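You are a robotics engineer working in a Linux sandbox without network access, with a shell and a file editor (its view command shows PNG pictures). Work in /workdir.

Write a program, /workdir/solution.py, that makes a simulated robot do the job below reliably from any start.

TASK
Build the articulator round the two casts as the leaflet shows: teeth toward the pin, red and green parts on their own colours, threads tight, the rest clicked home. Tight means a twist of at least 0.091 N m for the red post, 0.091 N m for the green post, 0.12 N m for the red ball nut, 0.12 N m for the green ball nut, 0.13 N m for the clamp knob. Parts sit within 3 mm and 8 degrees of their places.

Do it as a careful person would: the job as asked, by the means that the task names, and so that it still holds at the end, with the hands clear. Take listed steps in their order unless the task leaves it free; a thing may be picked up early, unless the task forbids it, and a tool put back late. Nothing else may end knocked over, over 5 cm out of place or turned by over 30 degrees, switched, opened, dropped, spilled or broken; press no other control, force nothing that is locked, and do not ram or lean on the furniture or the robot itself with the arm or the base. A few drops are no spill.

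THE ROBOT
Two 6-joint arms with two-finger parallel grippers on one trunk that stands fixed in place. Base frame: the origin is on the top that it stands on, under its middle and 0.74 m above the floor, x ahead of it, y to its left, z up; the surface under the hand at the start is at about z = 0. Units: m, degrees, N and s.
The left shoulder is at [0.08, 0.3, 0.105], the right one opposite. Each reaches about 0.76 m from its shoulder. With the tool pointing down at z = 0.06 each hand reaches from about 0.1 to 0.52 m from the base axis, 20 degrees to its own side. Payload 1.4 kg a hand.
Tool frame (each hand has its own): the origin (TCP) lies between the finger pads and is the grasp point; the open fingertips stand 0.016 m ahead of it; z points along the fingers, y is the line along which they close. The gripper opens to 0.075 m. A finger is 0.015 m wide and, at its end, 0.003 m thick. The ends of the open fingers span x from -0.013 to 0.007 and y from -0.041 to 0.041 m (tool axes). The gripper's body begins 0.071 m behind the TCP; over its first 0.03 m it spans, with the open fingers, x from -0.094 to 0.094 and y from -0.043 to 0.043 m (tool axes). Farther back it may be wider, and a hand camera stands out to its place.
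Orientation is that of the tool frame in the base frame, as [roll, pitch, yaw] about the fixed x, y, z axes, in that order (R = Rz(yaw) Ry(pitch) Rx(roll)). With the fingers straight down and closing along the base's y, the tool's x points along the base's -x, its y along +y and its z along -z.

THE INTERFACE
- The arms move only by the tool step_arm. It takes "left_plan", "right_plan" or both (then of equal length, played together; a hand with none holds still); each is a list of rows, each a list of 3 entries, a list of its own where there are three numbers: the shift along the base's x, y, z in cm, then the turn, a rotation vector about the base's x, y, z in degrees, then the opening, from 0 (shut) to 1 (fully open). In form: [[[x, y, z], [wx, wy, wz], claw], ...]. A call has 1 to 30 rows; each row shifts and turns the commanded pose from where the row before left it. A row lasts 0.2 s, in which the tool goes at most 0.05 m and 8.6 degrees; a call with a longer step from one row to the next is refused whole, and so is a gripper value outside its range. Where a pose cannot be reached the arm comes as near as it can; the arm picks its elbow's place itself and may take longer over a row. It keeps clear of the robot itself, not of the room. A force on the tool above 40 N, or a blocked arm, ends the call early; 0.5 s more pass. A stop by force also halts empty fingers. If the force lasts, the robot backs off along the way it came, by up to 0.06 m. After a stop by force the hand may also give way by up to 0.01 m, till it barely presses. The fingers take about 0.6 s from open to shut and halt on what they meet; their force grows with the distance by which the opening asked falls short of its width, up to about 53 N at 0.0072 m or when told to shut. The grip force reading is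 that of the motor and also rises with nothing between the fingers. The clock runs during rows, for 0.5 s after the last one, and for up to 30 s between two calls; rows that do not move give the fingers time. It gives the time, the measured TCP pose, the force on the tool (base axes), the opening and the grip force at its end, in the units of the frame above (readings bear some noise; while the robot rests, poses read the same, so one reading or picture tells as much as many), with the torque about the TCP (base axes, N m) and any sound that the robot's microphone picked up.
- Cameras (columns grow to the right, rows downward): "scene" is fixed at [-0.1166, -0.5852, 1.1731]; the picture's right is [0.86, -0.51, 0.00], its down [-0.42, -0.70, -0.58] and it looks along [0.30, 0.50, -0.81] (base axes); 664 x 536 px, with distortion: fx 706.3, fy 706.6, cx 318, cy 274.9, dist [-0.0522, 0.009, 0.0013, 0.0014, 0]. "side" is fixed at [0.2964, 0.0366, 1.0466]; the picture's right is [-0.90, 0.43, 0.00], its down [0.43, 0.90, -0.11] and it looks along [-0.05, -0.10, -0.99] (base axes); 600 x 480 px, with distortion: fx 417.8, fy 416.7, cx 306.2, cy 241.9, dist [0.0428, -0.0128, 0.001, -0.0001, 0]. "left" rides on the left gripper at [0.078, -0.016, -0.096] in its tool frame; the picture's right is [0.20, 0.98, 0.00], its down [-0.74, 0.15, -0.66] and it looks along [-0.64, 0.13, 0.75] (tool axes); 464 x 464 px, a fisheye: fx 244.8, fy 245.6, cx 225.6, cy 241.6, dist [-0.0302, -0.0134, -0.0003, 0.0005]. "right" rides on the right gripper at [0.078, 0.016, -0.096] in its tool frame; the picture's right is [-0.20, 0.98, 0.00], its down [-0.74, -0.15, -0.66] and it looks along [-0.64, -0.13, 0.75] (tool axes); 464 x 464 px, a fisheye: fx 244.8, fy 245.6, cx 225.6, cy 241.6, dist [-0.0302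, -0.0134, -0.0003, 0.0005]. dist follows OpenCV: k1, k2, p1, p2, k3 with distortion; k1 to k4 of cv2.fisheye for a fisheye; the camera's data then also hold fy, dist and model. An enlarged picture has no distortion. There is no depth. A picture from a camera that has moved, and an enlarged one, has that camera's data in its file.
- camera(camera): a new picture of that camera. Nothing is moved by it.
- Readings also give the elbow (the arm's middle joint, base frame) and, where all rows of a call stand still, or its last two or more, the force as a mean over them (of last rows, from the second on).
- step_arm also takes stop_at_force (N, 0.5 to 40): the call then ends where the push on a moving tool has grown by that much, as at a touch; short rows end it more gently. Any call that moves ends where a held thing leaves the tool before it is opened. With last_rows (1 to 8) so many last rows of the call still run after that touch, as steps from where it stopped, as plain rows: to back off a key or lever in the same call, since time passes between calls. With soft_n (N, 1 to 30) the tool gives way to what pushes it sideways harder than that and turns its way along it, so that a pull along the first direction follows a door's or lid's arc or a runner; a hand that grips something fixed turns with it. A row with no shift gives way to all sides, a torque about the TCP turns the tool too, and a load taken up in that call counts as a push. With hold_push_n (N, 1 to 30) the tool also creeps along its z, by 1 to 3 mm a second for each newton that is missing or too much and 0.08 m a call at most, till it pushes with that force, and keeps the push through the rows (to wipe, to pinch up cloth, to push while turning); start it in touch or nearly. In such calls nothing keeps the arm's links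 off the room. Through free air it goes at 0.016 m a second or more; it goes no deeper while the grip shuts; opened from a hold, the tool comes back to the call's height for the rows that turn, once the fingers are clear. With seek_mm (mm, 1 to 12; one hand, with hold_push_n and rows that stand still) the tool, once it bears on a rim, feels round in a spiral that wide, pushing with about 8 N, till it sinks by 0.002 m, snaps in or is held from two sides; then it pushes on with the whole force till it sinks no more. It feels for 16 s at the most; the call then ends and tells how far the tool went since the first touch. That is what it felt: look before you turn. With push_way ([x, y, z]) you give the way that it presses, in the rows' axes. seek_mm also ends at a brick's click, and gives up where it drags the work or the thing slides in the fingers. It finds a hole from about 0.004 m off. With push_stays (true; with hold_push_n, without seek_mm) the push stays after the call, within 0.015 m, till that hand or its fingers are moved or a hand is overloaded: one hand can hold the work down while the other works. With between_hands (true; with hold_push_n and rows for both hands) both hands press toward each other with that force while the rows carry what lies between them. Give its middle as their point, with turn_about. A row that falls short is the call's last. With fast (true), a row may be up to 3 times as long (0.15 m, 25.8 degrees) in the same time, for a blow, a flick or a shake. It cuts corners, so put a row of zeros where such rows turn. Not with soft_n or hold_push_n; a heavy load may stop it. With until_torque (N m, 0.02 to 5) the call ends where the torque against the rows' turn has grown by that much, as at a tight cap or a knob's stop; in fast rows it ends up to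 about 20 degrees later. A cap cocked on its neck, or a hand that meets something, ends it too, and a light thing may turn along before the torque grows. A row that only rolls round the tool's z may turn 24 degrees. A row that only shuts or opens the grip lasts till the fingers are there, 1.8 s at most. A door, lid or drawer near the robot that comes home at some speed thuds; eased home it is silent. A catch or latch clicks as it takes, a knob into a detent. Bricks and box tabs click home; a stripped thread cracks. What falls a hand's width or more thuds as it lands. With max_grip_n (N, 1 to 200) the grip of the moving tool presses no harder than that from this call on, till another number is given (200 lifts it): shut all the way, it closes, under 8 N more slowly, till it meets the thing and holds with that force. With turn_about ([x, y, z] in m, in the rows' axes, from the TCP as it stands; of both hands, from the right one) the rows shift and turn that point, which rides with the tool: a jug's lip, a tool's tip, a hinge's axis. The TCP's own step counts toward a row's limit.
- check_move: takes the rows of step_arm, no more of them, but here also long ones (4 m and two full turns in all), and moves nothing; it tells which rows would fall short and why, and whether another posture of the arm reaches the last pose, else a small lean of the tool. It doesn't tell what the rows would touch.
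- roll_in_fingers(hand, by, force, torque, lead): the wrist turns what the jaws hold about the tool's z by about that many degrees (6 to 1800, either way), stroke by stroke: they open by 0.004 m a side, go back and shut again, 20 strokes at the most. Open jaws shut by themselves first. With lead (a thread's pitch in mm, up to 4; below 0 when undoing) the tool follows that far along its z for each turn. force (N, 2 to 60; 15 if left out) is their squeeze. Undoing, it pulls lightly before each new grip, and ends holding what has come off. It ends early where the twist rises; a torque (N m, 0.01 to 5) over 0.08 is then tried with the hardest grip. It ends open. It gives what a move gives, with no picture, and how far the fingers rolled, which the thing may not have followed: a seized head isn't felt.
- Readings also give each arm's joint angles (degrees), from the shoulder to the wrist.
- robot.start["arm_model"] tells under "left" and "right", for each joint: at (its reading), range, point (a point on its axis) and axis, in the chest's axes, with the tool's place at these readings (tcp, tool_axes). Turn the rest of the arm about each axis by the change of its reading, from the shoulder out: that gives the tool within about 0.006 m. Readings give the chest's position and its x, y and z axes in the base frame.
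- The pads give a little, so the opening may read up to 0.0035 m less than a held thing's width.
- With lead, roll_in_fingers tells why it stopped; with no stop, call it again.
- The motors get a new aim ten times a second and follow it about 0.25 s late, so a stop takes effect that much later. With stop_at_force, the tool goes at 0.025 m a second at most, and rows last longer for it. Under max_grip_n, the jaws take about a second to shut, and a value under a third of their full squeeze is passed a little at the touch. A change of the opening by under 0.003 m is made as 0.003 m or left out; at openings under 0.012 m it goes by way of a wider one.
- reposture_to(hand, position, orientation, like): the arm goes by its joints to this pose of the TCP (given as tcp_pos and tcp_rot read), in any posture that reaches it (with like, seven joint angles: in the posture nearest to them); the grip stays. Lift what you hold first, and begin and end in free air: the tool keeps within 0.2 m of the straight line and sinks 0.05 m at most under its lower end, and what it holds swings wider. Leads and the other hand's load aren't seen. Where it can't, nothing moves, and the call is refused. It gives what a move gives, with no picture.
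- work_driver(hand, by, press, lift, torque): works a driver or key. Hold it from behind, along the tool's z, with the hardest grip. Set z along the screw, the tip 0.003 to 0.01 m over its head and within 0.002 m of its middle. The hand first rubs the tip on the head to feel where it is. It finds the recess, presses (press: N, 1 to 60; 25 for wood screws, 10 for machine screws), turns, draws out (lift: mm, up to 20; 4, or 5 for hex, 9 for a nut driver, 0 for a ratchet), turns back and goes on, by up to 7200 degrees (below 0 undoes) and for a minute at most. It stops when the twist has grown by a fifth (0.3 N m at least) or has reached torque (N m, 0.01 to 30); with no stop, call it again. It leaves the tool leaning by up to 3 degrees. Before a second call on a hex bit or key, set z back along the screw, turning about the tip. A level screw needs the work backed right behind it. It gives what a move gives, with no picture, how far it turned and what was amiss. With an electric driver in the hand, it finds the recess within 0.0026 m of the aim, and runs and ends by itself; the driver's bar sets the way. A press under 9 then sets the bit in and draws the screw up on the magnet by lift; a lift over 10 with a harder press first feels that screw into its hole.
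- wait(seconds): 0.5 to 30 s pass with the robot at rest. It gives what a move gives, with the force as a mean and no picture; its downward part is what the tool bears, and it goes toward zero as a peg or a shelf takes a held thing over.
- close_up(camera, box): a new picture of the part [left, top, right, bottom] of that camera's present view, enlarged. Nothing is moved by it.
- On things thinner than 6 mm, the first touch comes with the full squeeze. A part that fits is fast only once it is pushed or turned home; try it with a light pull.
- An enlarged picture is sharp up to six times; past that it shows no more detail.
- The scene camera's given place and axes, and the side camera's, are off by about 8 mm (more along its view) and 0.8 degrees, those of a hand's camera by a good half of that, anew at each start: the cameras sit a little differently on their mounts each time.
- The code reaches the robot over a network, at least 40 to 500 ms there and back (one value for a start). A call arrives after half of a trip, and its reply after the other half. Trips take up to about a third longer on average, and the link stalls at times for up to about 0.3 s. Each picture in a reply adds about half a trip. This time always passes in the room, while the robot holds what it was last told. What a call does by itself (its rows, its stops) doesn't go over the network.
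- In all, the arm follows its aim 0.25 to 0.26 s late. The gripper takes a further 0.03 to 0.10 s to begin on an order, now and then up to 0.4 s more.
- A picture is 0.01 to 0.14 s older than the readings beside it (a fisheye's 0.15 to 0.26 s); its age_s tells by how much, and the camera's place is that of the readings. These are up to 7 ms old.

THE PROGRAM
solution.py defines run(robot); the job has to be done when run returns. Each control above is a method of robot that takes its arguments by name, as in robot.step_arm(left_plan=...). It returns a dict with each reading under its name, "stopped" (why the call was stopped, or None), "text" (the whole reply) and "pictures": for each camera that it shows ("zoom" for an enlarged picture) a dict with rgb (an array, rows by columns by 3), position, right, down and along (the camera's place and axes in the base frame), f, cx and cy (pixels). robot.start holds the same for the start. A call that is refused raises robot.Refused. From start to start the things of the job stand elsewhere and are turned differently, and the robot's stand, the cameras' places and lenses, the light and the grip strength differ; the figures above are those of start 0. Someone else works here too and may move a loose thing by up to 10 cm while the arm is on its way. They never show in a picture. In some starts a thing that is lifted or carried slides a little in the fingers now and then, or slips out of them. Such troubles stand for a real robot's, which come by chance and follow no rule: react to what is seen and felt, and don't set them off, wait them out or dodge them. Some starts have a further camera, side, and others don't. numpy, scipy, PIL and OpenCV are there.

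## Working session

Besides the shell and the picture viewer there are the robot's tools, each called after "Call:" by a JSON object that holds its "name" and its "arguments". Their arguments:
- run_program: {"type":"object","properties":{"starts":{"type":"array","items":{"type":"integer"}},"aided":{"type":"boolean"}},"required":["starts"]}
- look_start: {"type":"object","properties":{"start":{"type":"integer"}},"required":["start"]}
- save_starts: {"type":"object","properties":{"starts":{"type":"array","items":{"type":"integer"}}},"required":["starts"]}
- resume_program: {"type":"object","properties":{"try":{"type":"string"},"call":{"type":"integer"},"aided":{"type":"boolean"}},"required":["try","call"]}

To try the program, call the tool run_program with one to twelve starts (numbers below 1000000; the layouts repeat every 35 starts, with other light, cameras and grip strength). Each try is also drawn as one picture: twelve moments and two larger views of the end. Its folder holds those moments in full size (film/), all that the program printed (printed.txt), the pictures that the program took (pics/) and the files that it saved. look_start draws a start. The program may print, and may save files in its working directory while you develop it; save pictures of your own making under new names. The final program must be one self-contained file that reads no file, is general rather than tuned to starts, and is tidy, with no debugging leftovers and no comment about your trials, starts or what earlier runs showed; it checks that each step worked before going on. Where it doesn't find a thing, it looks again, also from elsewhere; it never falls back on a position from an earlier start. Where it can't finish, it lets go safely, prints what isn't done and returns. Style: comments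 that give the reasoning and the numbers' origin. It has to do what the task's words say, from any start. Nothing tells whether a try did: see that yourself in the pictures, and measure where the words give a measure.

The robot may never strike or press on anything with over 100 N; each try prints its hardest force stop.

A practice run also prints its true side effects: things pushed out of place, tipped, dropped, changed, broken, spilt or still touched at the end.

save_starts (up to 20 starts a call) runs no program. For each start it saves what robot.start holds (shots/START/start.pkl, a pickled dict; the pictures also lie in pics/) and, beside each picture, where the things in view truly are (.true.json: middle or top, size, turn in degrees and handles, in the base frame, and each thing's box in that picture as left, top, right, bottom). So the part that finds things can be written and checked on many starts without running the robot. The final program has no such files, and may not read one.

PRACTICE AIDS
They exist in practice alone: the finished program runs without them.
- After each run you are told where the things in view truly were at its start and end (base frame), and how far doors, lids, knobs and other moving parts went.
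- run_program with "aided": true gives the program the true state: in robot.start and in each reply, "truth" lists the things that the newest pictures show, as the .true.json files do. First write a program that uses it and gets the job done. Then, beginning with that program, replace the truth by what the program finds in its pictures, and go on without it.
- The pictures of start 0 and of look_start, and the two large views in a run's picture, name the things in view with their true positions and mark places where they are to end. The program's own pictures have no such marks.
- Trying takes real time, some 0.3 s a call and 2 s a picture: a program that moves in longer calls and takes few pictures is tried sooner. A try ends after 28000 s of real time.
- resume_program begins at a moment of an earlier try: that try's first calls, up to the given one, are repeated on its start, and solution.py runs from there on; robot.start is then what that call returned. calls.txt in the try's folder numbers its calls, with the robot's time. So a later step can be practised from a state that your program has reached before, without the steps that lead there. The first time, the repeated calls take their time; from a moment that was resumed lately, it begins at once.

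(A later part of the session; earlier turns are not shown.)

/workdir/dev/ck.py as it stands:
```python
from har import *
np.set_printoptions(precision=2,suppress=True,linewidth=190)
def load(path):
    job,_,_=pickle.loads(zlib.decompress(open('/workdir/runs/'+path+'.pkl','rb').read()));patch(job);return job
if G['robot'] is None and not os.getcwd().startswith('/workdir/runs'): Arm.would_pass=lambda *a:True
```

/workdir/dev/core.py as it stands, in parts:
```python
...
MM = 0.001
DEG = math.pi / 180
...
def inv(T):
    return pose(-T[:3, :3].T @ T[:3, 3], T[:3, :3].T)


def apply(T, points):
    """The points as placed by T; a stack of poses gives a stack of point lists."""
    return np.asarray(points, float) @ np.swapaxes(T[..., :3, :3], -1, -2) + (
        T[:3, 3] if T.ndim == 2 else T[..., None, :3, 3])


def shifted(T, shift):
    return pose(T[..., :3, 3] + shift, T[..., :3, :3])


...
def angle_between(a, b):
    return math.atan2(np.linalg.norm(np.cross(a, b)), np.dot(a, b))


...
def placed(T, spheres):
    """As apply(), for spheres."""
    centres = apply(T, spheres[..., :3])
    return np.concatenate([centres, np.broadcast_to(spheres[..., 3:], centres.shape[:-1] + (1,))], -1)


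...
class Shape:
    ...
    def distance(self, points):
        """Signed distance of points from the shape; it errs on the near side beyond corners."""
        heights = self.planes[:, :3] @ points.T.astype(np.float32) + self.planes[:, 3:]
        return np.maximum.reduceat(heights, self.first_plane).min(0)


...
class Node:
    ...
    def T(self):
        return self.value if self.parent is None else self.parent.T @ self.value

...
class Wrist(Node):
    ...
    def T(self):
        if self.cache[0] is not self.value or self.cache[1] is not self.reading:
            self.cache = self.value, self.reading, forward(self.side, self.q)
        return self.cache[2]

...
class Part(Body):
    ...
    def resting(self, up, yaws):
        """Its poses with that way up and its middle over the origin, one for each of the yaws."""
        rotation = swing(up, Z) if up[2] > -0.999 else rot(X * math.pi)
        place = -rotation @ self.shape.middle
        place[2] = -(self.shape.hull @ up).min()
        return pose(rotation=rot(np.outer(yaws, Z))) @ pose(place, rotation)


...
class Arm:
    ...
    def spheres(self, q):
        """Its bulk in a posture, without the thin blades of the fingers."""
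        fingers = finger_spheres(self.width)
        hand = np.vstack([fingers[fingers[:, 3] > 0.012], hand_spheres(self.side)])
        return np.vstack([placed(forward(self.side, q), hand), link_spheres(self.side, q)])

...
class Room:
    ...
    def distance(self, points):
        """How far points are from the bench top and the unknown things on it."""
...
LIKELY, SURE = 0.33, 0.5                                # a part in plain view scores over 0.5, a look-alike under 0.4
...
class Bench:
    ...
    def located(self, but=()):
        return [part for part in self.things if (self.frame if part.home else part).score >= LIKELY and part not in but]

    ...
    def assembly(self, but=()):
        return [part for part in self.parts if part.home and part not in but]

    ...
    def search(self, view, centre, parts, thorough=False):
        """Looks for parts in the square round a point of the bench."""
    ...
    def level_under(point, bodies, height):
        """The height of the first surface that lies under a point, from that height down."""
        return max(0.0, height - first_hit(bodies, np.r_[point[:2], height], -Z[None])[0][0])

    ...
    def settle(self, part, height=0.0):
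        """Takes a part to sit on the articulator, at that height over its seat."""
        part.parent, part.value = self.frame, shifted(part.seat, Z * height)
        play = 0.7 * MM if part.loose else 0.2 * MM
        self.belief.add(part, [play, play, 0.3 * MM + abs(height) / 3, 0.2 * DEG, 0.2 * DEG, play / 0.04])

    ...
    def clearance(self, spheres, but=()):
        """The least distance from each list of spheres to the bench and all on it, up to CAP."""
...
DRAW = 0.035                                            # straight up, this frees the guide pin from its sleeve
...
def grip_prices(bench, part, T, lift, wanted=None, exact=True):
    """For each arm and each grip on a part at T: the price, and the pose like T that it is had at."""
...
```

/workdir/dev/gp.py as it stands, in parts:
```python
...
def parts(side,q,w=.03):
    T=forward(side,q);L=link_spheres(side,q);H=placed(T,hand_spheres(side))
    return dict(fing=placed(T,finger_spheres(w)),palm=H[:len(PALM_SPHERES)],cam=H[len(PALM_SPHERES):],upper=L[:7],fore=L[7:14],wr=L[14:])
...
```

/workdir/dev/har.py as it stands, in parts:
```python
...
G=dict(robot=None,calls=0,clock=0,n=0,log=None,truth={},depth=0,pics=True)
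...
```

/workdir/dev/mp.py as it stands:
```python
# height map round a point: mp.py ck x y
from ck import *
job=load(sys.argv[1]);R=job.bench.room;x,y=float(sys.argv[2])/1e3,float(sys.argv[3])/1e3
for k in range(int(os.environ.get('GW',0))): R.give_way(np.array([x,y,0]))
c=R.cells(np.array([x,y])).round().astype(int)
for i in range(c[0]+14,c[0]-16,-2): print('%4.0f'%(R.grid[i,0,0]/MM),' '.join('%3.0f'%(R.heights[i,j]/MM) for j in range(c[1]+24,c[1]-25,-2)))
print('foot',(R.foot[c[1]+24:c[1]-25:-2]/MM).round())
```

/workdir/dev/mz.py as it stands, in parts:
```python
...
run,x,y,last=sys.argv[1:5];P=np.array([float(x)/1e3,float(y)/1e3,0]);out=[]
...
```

```bash
cd /workdir/dev; python3 - <<'EOF'
from ck import *
job=load('030_start11/ck_01');B=job.bench
p=B.parts[14];print(p.score,apply(p.T,p.shape.middle)/MM,p.T[:3,2])
EOF
N=8 python3 why2.py 030_start11/ck_01 14; python3 mp.py 030_start11/ck_01 140 -320
```

```text
0.8027854158417487 [ 143.32 -335.48    6.95] [0.19 0.98 0.01]
== 030_start11/ck_01 support pin
left 3
S [-2.  0. 31.]  m -25.7 price 4.4 tilt 44 [-79.  57.  54.  27.  15.  16.] fing 1.6 beside 6.6 things 9.4 robot -19.7 hand 6 fin 7
  [-3.  0. 19.]  m -28.3 price 6.2 tilt 44 [-79.  61.  46.  31.  15.  16.] fing 1.1 beside 6.1 things 8.8 robot -22.3 hand 2 fin 5
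right 260
S [-3.  0.  8.]  m -6.6 price 1.2 tilt 16 [-65. -16. 148.  61.  -9.  35.] fing 2.4 beside 7.4 things 20.0 robot -0.6 hand 10 fin 0 hown -1 fown 10
S [ 2.  0. 31.]  m -7.7 price 2.2 tilt 37 [ 46.   2. 148.  62.  19. -27.] fing -7.1 beside -4.1 things 2.5 robot -0.3 hand 9 fin 13 hown -0 cown -6 fown 10
  [-1.  0. 23.]  m -8.2 price 1.4 tilt 23 [-67. -11. 148.  62. -13.  32.] fing 3.3 beside 8.3 things 20.0 robot -2.2 hand 3 fin -3 hown -2 fown 8
S [-3.  1. 20.]  m -17.9 price 1.5 tilt 30 [-16.   9. 135.  66.   2.  -5.] fing -6.0 beside -6.0 things -4.0 robot -11.9 cown -22
 194   0   0   0   0   0   0   0   0   0   0   0   0   0   0   0   0   0   0   0   0   0   0   0   0   0
 186   0   0   0   0   0   0   0   0   0   0   0   0   0   0   0   0   0   0   0   0   0   0   0   0   0
 178   0   0   0   0   0   0   0   0   0   0   0   0   0   0   0   0   0   0   0   0   0   0   0   0   0
 170   0   0   0   0   0   0   0   0   0   0   0   0   0   0   0   0   0   0   0   0   0   0   0   0   0
 162   0   0   0   0   0   0   0   0   0   0   0   0   0   0   0   0   0   0   0   0   0   0   0   0   0
 154   0   0   0   0   0   0   0   0   0   0   0   0   0   0   0   0   0   0   0   0   0   0   0   0   0
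 146   0   0   0   0   0   0   0   0   0   0   0   0   0   0   0   0   0   0   0   0   0   0   0   0   0
 138   0   0   0   0   0   0   0   0   0   0   0   0   0   0   0   0   0   0   0   0   0   0   0   0   0
 130   0   0   0   0   0   0   0   0   0   0   0   0   0   0   0   0   0   0   0   0   0   0   0   0   0
 122   0   0   0   0   0   0   0   0   0   0   0   0   0   0   0   0   0   0   0   0   0   0   0   0   0
 114   0   0   0   0   0   0   0   0   0   0   0   0   0   0   0   0   0   0   0   0   0   0   0   0   0
 106   0   0   0   0   0   0   0   0   0   0   0   0   0   0   0   0   0   0   0   0   0   0   0   0   0
  98   0   0   0   0   0   0   0   0   0   0   0   0   0   0   0   0   0   0   0   0   0   0   0   0   0
  90   0   0   0   0   0   0   0   0   0   0   0   0   0   0   0   0   0   0   0   0   0   0   0   0   0
  82   0   0   0   0   0   0   0   0   0   0   0   0   0   0   0   0   0   0   0   0   0   0   0   0   0
foot [inf inf inf inf inf inf inf inf inf inf inf inf inf inf inf inf inf inf inf inf inf inf inf inf inf]
```

```bash
cd /workdir/dev; python3 - <<'EOF'
import cv2,numpy as np
a=cv2.imread('/workdir/shots/116/pics/000_side.png');b=cv2.imread('/workdir/shots/116/pics/000_scene.png')
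print(a.shape,b.shape)
h=max(a.shape[0],b.shape[0]);f=lambda x:cv2.copyMakeBorder(x,0,h-x.shape[0],0,0,0)
cv2.imwrite('/workdir/tmp/m.png',np.hstack([f(a),f(b)]))
EOF
cat mz.py
```

```text
(480, 600, 3) (536, 664, 3)
# mz.py RUN x y last : crops of the saved zoom pictures round a point
from ck import *
import json,glob
run,x,y,last=sys.argv[1:5];P=np.array([float(x)/1e3,float(y)/1e3,0]);out=[]
for f in sorted(glob.glob('/workdir/runs/%s/pics/*_zoom.json'%run),key=lambda f:int(f.split('/')[-1].split('_')[0])):
    n=int(f.split('/')[-1].split('_')[0])
    if n>int(last): break
    j=json.load(open(f));T=picture_pose(j);l=apply(inv(T),P);u,v=j['cx']+j['f']*l[0]/l[2],j['cy']+j['f']*l[1]/l[2]
    im=cv2.imread(f.replace('.json','.png'))
    if not(l[2]>0 and 10<u<im.shape[1]-10 and 10<v<im.shape[0]-10): continue
    s=300/(0.24*j['f']/l[2]);c=cv2.warpAffine(im,np.array([[s,0,150-s*u],[0,s,150-s*v]]),(300,300));cv2.putText(c,str(n),(5,20),0,0.7,(0,0,255),2);out.append(c)
out+=[np.zeros_like(out[0])]*(-len(out)%4);cv2.imwrite('../tmp/m.png',np.vstack([np.hstack(out[i:i+4]) for i in range(0,len(out),4)]))
```

View /workdir/tmp/m.png

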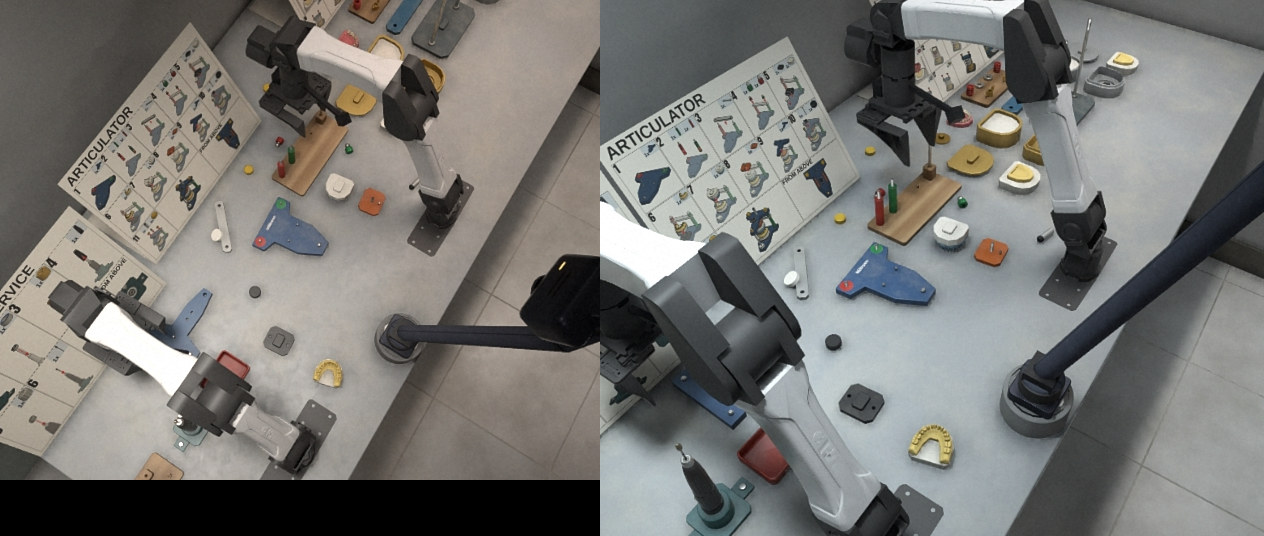

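```bash
cd /workdir; grep -c check_move runs/040_start*/calls.txt; grep check_move runs/040_start116/calls.txt | awk '{print int($2/20)*20}' | uniq -c | head -20; cd dev; cat > p3.py <<'EOF'
# parts that are hard to take, over the newest survey of each layout
from ck import *
import glob,re
cks={}
for f in sorted(glob.glob('/workdir/runs/*/ck_01.pkl')): cks[int(re.search(r'start(\d+)',f)[1])%35]=f
for L in sorted(cks):
    if len(sys.argv)>1 and L%2!=int(sys.argv[1]): continue
    n=cks[L][len('/workdir/runs/'):-4]
    try: job=load(n)
    except Exception as e: print(L,n,'cannot load',e);continue
    B=job.bench;o=[]
    for p in B.parts[1:]:
        if p.score<LIKELY: o.append(p.name+' unseen');continue
        pr=(grip_prices(B,p,p.T,DRAW)[0]+p.grips.price).min()
        if pr>9: o.append('%s %s %.0f'%(p.name,(apply(p.T,p.shape.middle)/MM).round().astype(int),pr))
    print(L,n[:-6],'; '.join(o),flush=True)
EOF
(python3 p3.py 0 > ../tmp/p3a.txt & python3 p3.py 1 > ../tmp/p3b.txt; wait); sort -n ../tmp/p3a.txt ../tmp/p3b.txt
```

```text
runs/040_start105/calls.txt:0
runs/040_start107/calls.txt:0
runs/040_start108/calls.txt:0
runs/040_start109/calls.txt:0
runs/040_start111/calls.txt:0
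runs/040_start112/calls.txt:22
runs/040_start114/calls.txt:0
runs/040_start115/calls.txt:0
runs/040_start116/calls.txt:78
runs/040_start133/calls.txt:0
      6 2920
     22 2940
      6 2960
     20 3000
      6 3060
      7 3160
     11 6420
0 030_start0 black plate [137 240   7] 10
1 038_start36 
2 031_start2 
3 030_start3 pin table [ 536 -418    7] inf; orange plate [ 148 -406   15] 10
4 031_start4 
5 038_start40 
6 031_start6 
7 037_start42 black plate [151 289   7] 112
8 038_start43 
9 031_start9 
10 031_start10 joint cap [ 551 -203    5] inf
11 030_start11 support pin [ 143 -335    7] 116
12 033_start12 
13 030_start13 
14 031_start14 
15 032_start15 black plate unseen
16 038_start86 lower cast [157 303  16] 10
17 032_start17 orange plate [  32 -149   15] 112
18 032_start18 joint cap [ 159 -334    6] 11
19 037_start54 
20 038_start55 support pin unseen
21 032_start21 pin table [ 486 -221    3] inf
22 033_start22 lower cast [159 404  16] 10
23 037_start58 
24 037_start59 black plate [ 62 137   7] 11
25 037_start60 support pin [502 144   6] inf
26 037_start61 lower cast [137 339  16] 118
27 037_start62 
28 038_start63 cross bar [ 422 -654    4] inf
29 033_start29 red ball nut [ 381 -365   19] inf
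30 038_start100 joint cap [ 491 -668   11] inf
32 037_start67 green ball nut [ 391 -358    8] inf; pin table [ 120 -257    5] 114; support pin [ 546 -539    5] inf
33 033_start33 support pin [ 134 -235    6] 11
34 038_start69 
```

```bash
cd /workdir/dev; cat > cs.py <<'EOF'
# cs.py RUN t0 t1 [step]: contact sheet of the pictures taken between two robot times
import sys,cv2,numpy as np,os,glob
run,t0,t1=sys.argv[1],float(sys.argv[2]),float(sys.argv[3]);step=int(sys.argv[4]) if len(sys.argv)>4 else 1
d='/workdir/runs/%s/'%run
fs={int(os.path.basename(f).split('_')[0]):f for f in glob.glob(d+'pics/*.png')}
out=[]
for l in open(d+'calls.txt'):
    n,t=int(l.split()[0]),float(l.split()[1])
    if t0<=t<=t1 and n in fs: out.append((n,t))
out=out[::step][:48];ims=[]
for n,t in out:
    im=cv2.imread(fs[n]);s=200/max(im.shape[:2]);im=cv2.resize(im,None,fx=s,fy=s,interpolation=cv2.INTER_AREA)
    im=cv2.copyMakeBorder(im,0,200-im.shape[0],0,200-im.shape[1],0);cv2.putText(im,'%d %.0fs'%(n,t),(3,14),0,0.45,(0,0,255),1);ims.append(im)
ims+=[np.zeros_like(ims[0])]*(-len(ims)%8);cv2.imwrite('/workdir/tmp/m.png',np.vstack([np.hstack(ims[i:i+8]) for i in range(0,len(ims),8)]))
EOF
python3 cs.py 040_start107 1150 1520 2
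```

```text
(no output)
```

View /workdir/tmp/m.png

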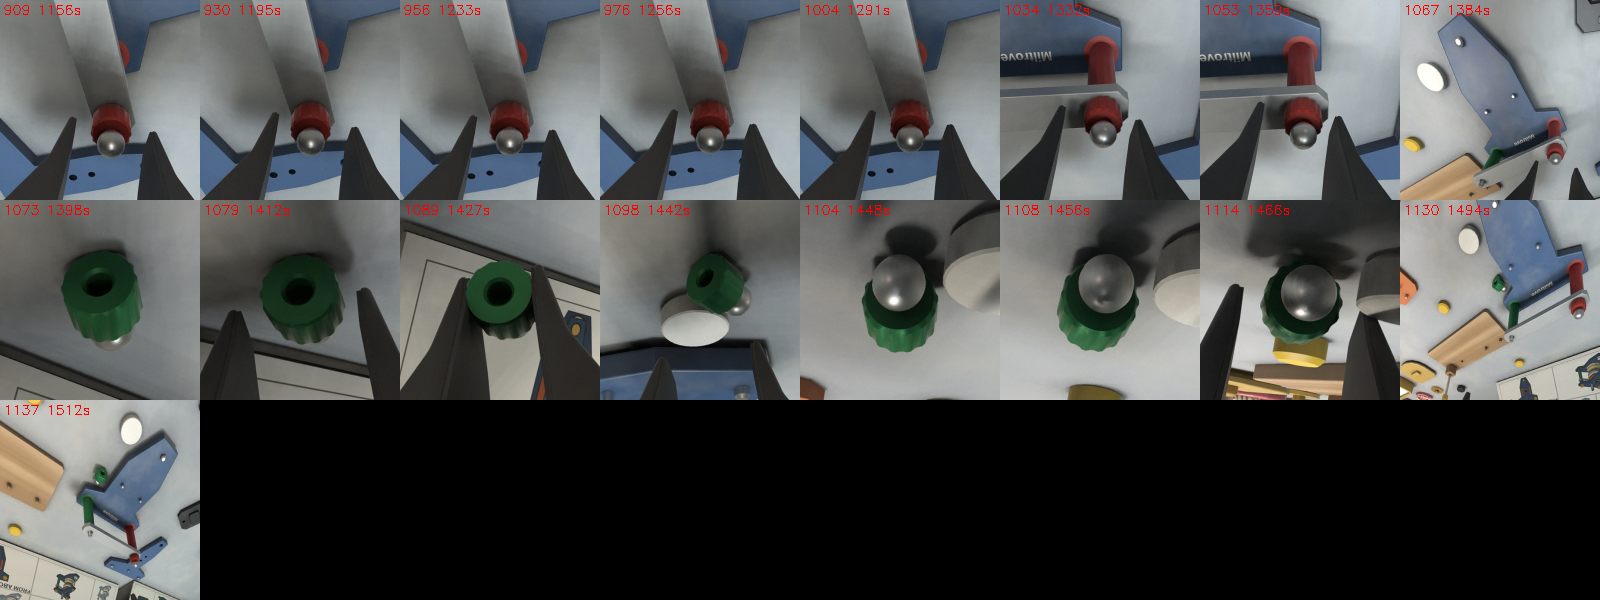

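```bash
cd /workdir/dev; python3 - <<'EOF'
import cv2,numpy as np,glob,os
d='/workdir/runs/040_start107/pics/'
fs={int(os.path.basename(f).split('_')[0]):f for f in glob.glob(d+'*.png')}
ns=[n for n in sorted(fs) if 1110<=n<=1150][:8];print(ns)
ims=[]
for n in ns:
    im=cv2.imread(fs[n]);s=400/max(im.shape[:2]);im=cv2.resize(im,None,fx=s,fy=s,interpolation=cv2.INTER_AREA)
    im=cv2.copyMakeBorder(im,0,400-im.shape[0],0,400-im.shape[1],0);cv2.putText(im,str(n),(3,14),0,0.5,(0,0,255),1);ims.append(im)
ims+=[np.zeros_like(ims[0])]*(-len(ims)%4);cv2.imwrite('/workdir/tmp/m.png',np.vstack([np.hstack(ims[i:i+4]) for i in range(0,len(ims),4)]))
EOF
sed -n 1110,1132p ../runs/040_start107/calls.txt | tr '\n' ';'
cat > drop.py <<'EOF'
# random drops round the articulator: how often is there no grip?
from ck import *
def stage(job,k):
    B=job.bench
    for o in B.parts[1:k]: B.settle(o);o.home=True
def drops(B,p,n,seed=0):
    rng=np.random.default_rng(seed);out=[];others=B.located([p])
    def gap(T): 
        pts=apply(T,p.shape.spheres[:,:3]);pts=pts[pts[:,2]>T_level+1*MM]
        return min([o.shape.distance(apply(inv(o.T),pts)).min() for o in B.assembly()]+[p.shape.distance(apply(inv(T)@o.T,o.shape.spheres[:,:3])).min() for o in B.assembly()])
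    while len(out)<n:
        up=p.rests[rng.integers(len(p.rests))];T=p.resting(up,[rng.uniform(0,7)])[0]
        at=apply(B.frame.T,np.r_[rng.uniform(-.11,.11),rng.uniform(-.12,.11),0])*(1,1,0)
        lev=B.level_under(at,[B.frame],0.0158);T_level=lev
        T=shifted(T,at+Z*(lev+0.3*MM))
        g=gap(T)
        if g<0 or g>0.008: continue
        if B.clearance(placed(T,p.shape.spheres)[None]+(0,0,0.01,0),[p]+B.assembly())[0]<0: continue
        out.append(T)
    return out
if __name__=='__main__':
    job=load(sys.argv[1]);B=job.bench
    for k in map(int,sys.argv[2].split(',')):
        stage(job,k);p=B.parts[k];p.parent=None;p.score=.7;v=p.value;res=[]
        for T in drops(B,p,int(sys.argv[3])):
            p.value=T;pr=(grip_prices(B,p,p.T,DRAW)[0]).min();r=''
            if np.isinf(pr) and hasattr(core,'plan_rough_move'):
                t=time.process_time();m=core.plan_rough_move(B,p);r='rough %s %.1fs'%('NONE' if m is None else G.get('info','ok'),time.process_time()-t)
            res.append(np.isinf(pr))
            if np.isinf(pr): print('  ',p.name,(apply(inv(B.frame.T)@T,p.shape.middle)/MM).round(),'up %.0f'%(angle_between(T[:3,2],Z)/DEG),r,flush=True)
        print(p.name,'no grip',sum(res),'of',len(res),flush=True);p.value=v
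EOF
(python3 drop.py 031_start2/ck_01 5,7 14 > ../tmp/d1.txt & python3 drop.py 031_start2/ck_01 14,15 14 > ../tmp/d2.txt; wait); cat ../tmp/d1.txt ../tmp/d2.txt
```

```text
[1110, 1114, 1120, 1130, 1131, 1137, 1138, 1144]
1110 1461.6 s reposture_to;1111 1461.7 s close_up;1112 1462.3 s close_up;1113 1463.0 s close_up;1114 1465.6 s step_arm;1115 1466.4 s reposture_to;1116 1466.5 s close_up;1117 1467.3 s close_up;1118 1467.9 s close_up;1119 1473.9 s step_arm;1120 1479.3 s step_arm;1121 1480.1 s reposture_to;1122 1480.2 s close_up;1123 1481.0 s close_up;1124 1481.5 s close_up;1125 1487.3 s step_arm;1126 1492.3 s step_arm;1127 1493.1 s reposture_to;1128 1493.1 s close_up;1129 1493.6 s close_up;1130 1494.2 s close_up;1131 1499.6 s step_arm;1132 1504.6 s step_arm;   green ball nut [ 38. -74.   9.] up 108 
   green ball nut [-16.  23.  24.] up 108 
   green ball nut [-9. 54. 24.] up 108 
   green ball nut [ 6. 61. 28.] up 0 
   green ball nut [12. 66. 28.] up 0 
   green ball nut [-19.  68.  25.] up 90 
green ball nut no grip 6 of 14
   pin table [-24.  85.  15.] up 90 
   pin table [12. 66. 28.] up 142 
   pin table [-19.  68.  21.] up 0 
   pin table [58. 91. 12.] up 38 
   pin table [-4. 67. 21.] up 180 
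pin table no grip 5 of 14
   support pin [ 41. -31.   8.] up 90 
   support pin [ 16. -46.  22.] up 90 
   support pin [-9. 54. 22.] up 90 
   support pin [ 6. 61. 36.] up 0 
   support pin [12. 66. 36.] up 0 
   support pin [-69.  35.   8.] up 90 
   support pin [-0. 51. 22.] up 90 
   support pin [-40.  43.  36.] up 0 
support pin no grip 8 of 14
   joint cap [49.  1. 12.] up 90 
   joint cap [-24.  85.  12.] up 90 
   joint cap [-9. 54. 27.] up 38 
   joint cap [ 6. 61. 25.] up 142 
   joint cap [12. 66. 25.] up 142 
   joint cap [-19.  68.  21.] up 0 
   joint cap [-23.  81.   7.] up 0 
   joint cap [-4. 67. 21.] up 180 
   joint cap [47. 11. 12.] up 90 
joint cap no grip 9 of 14
```

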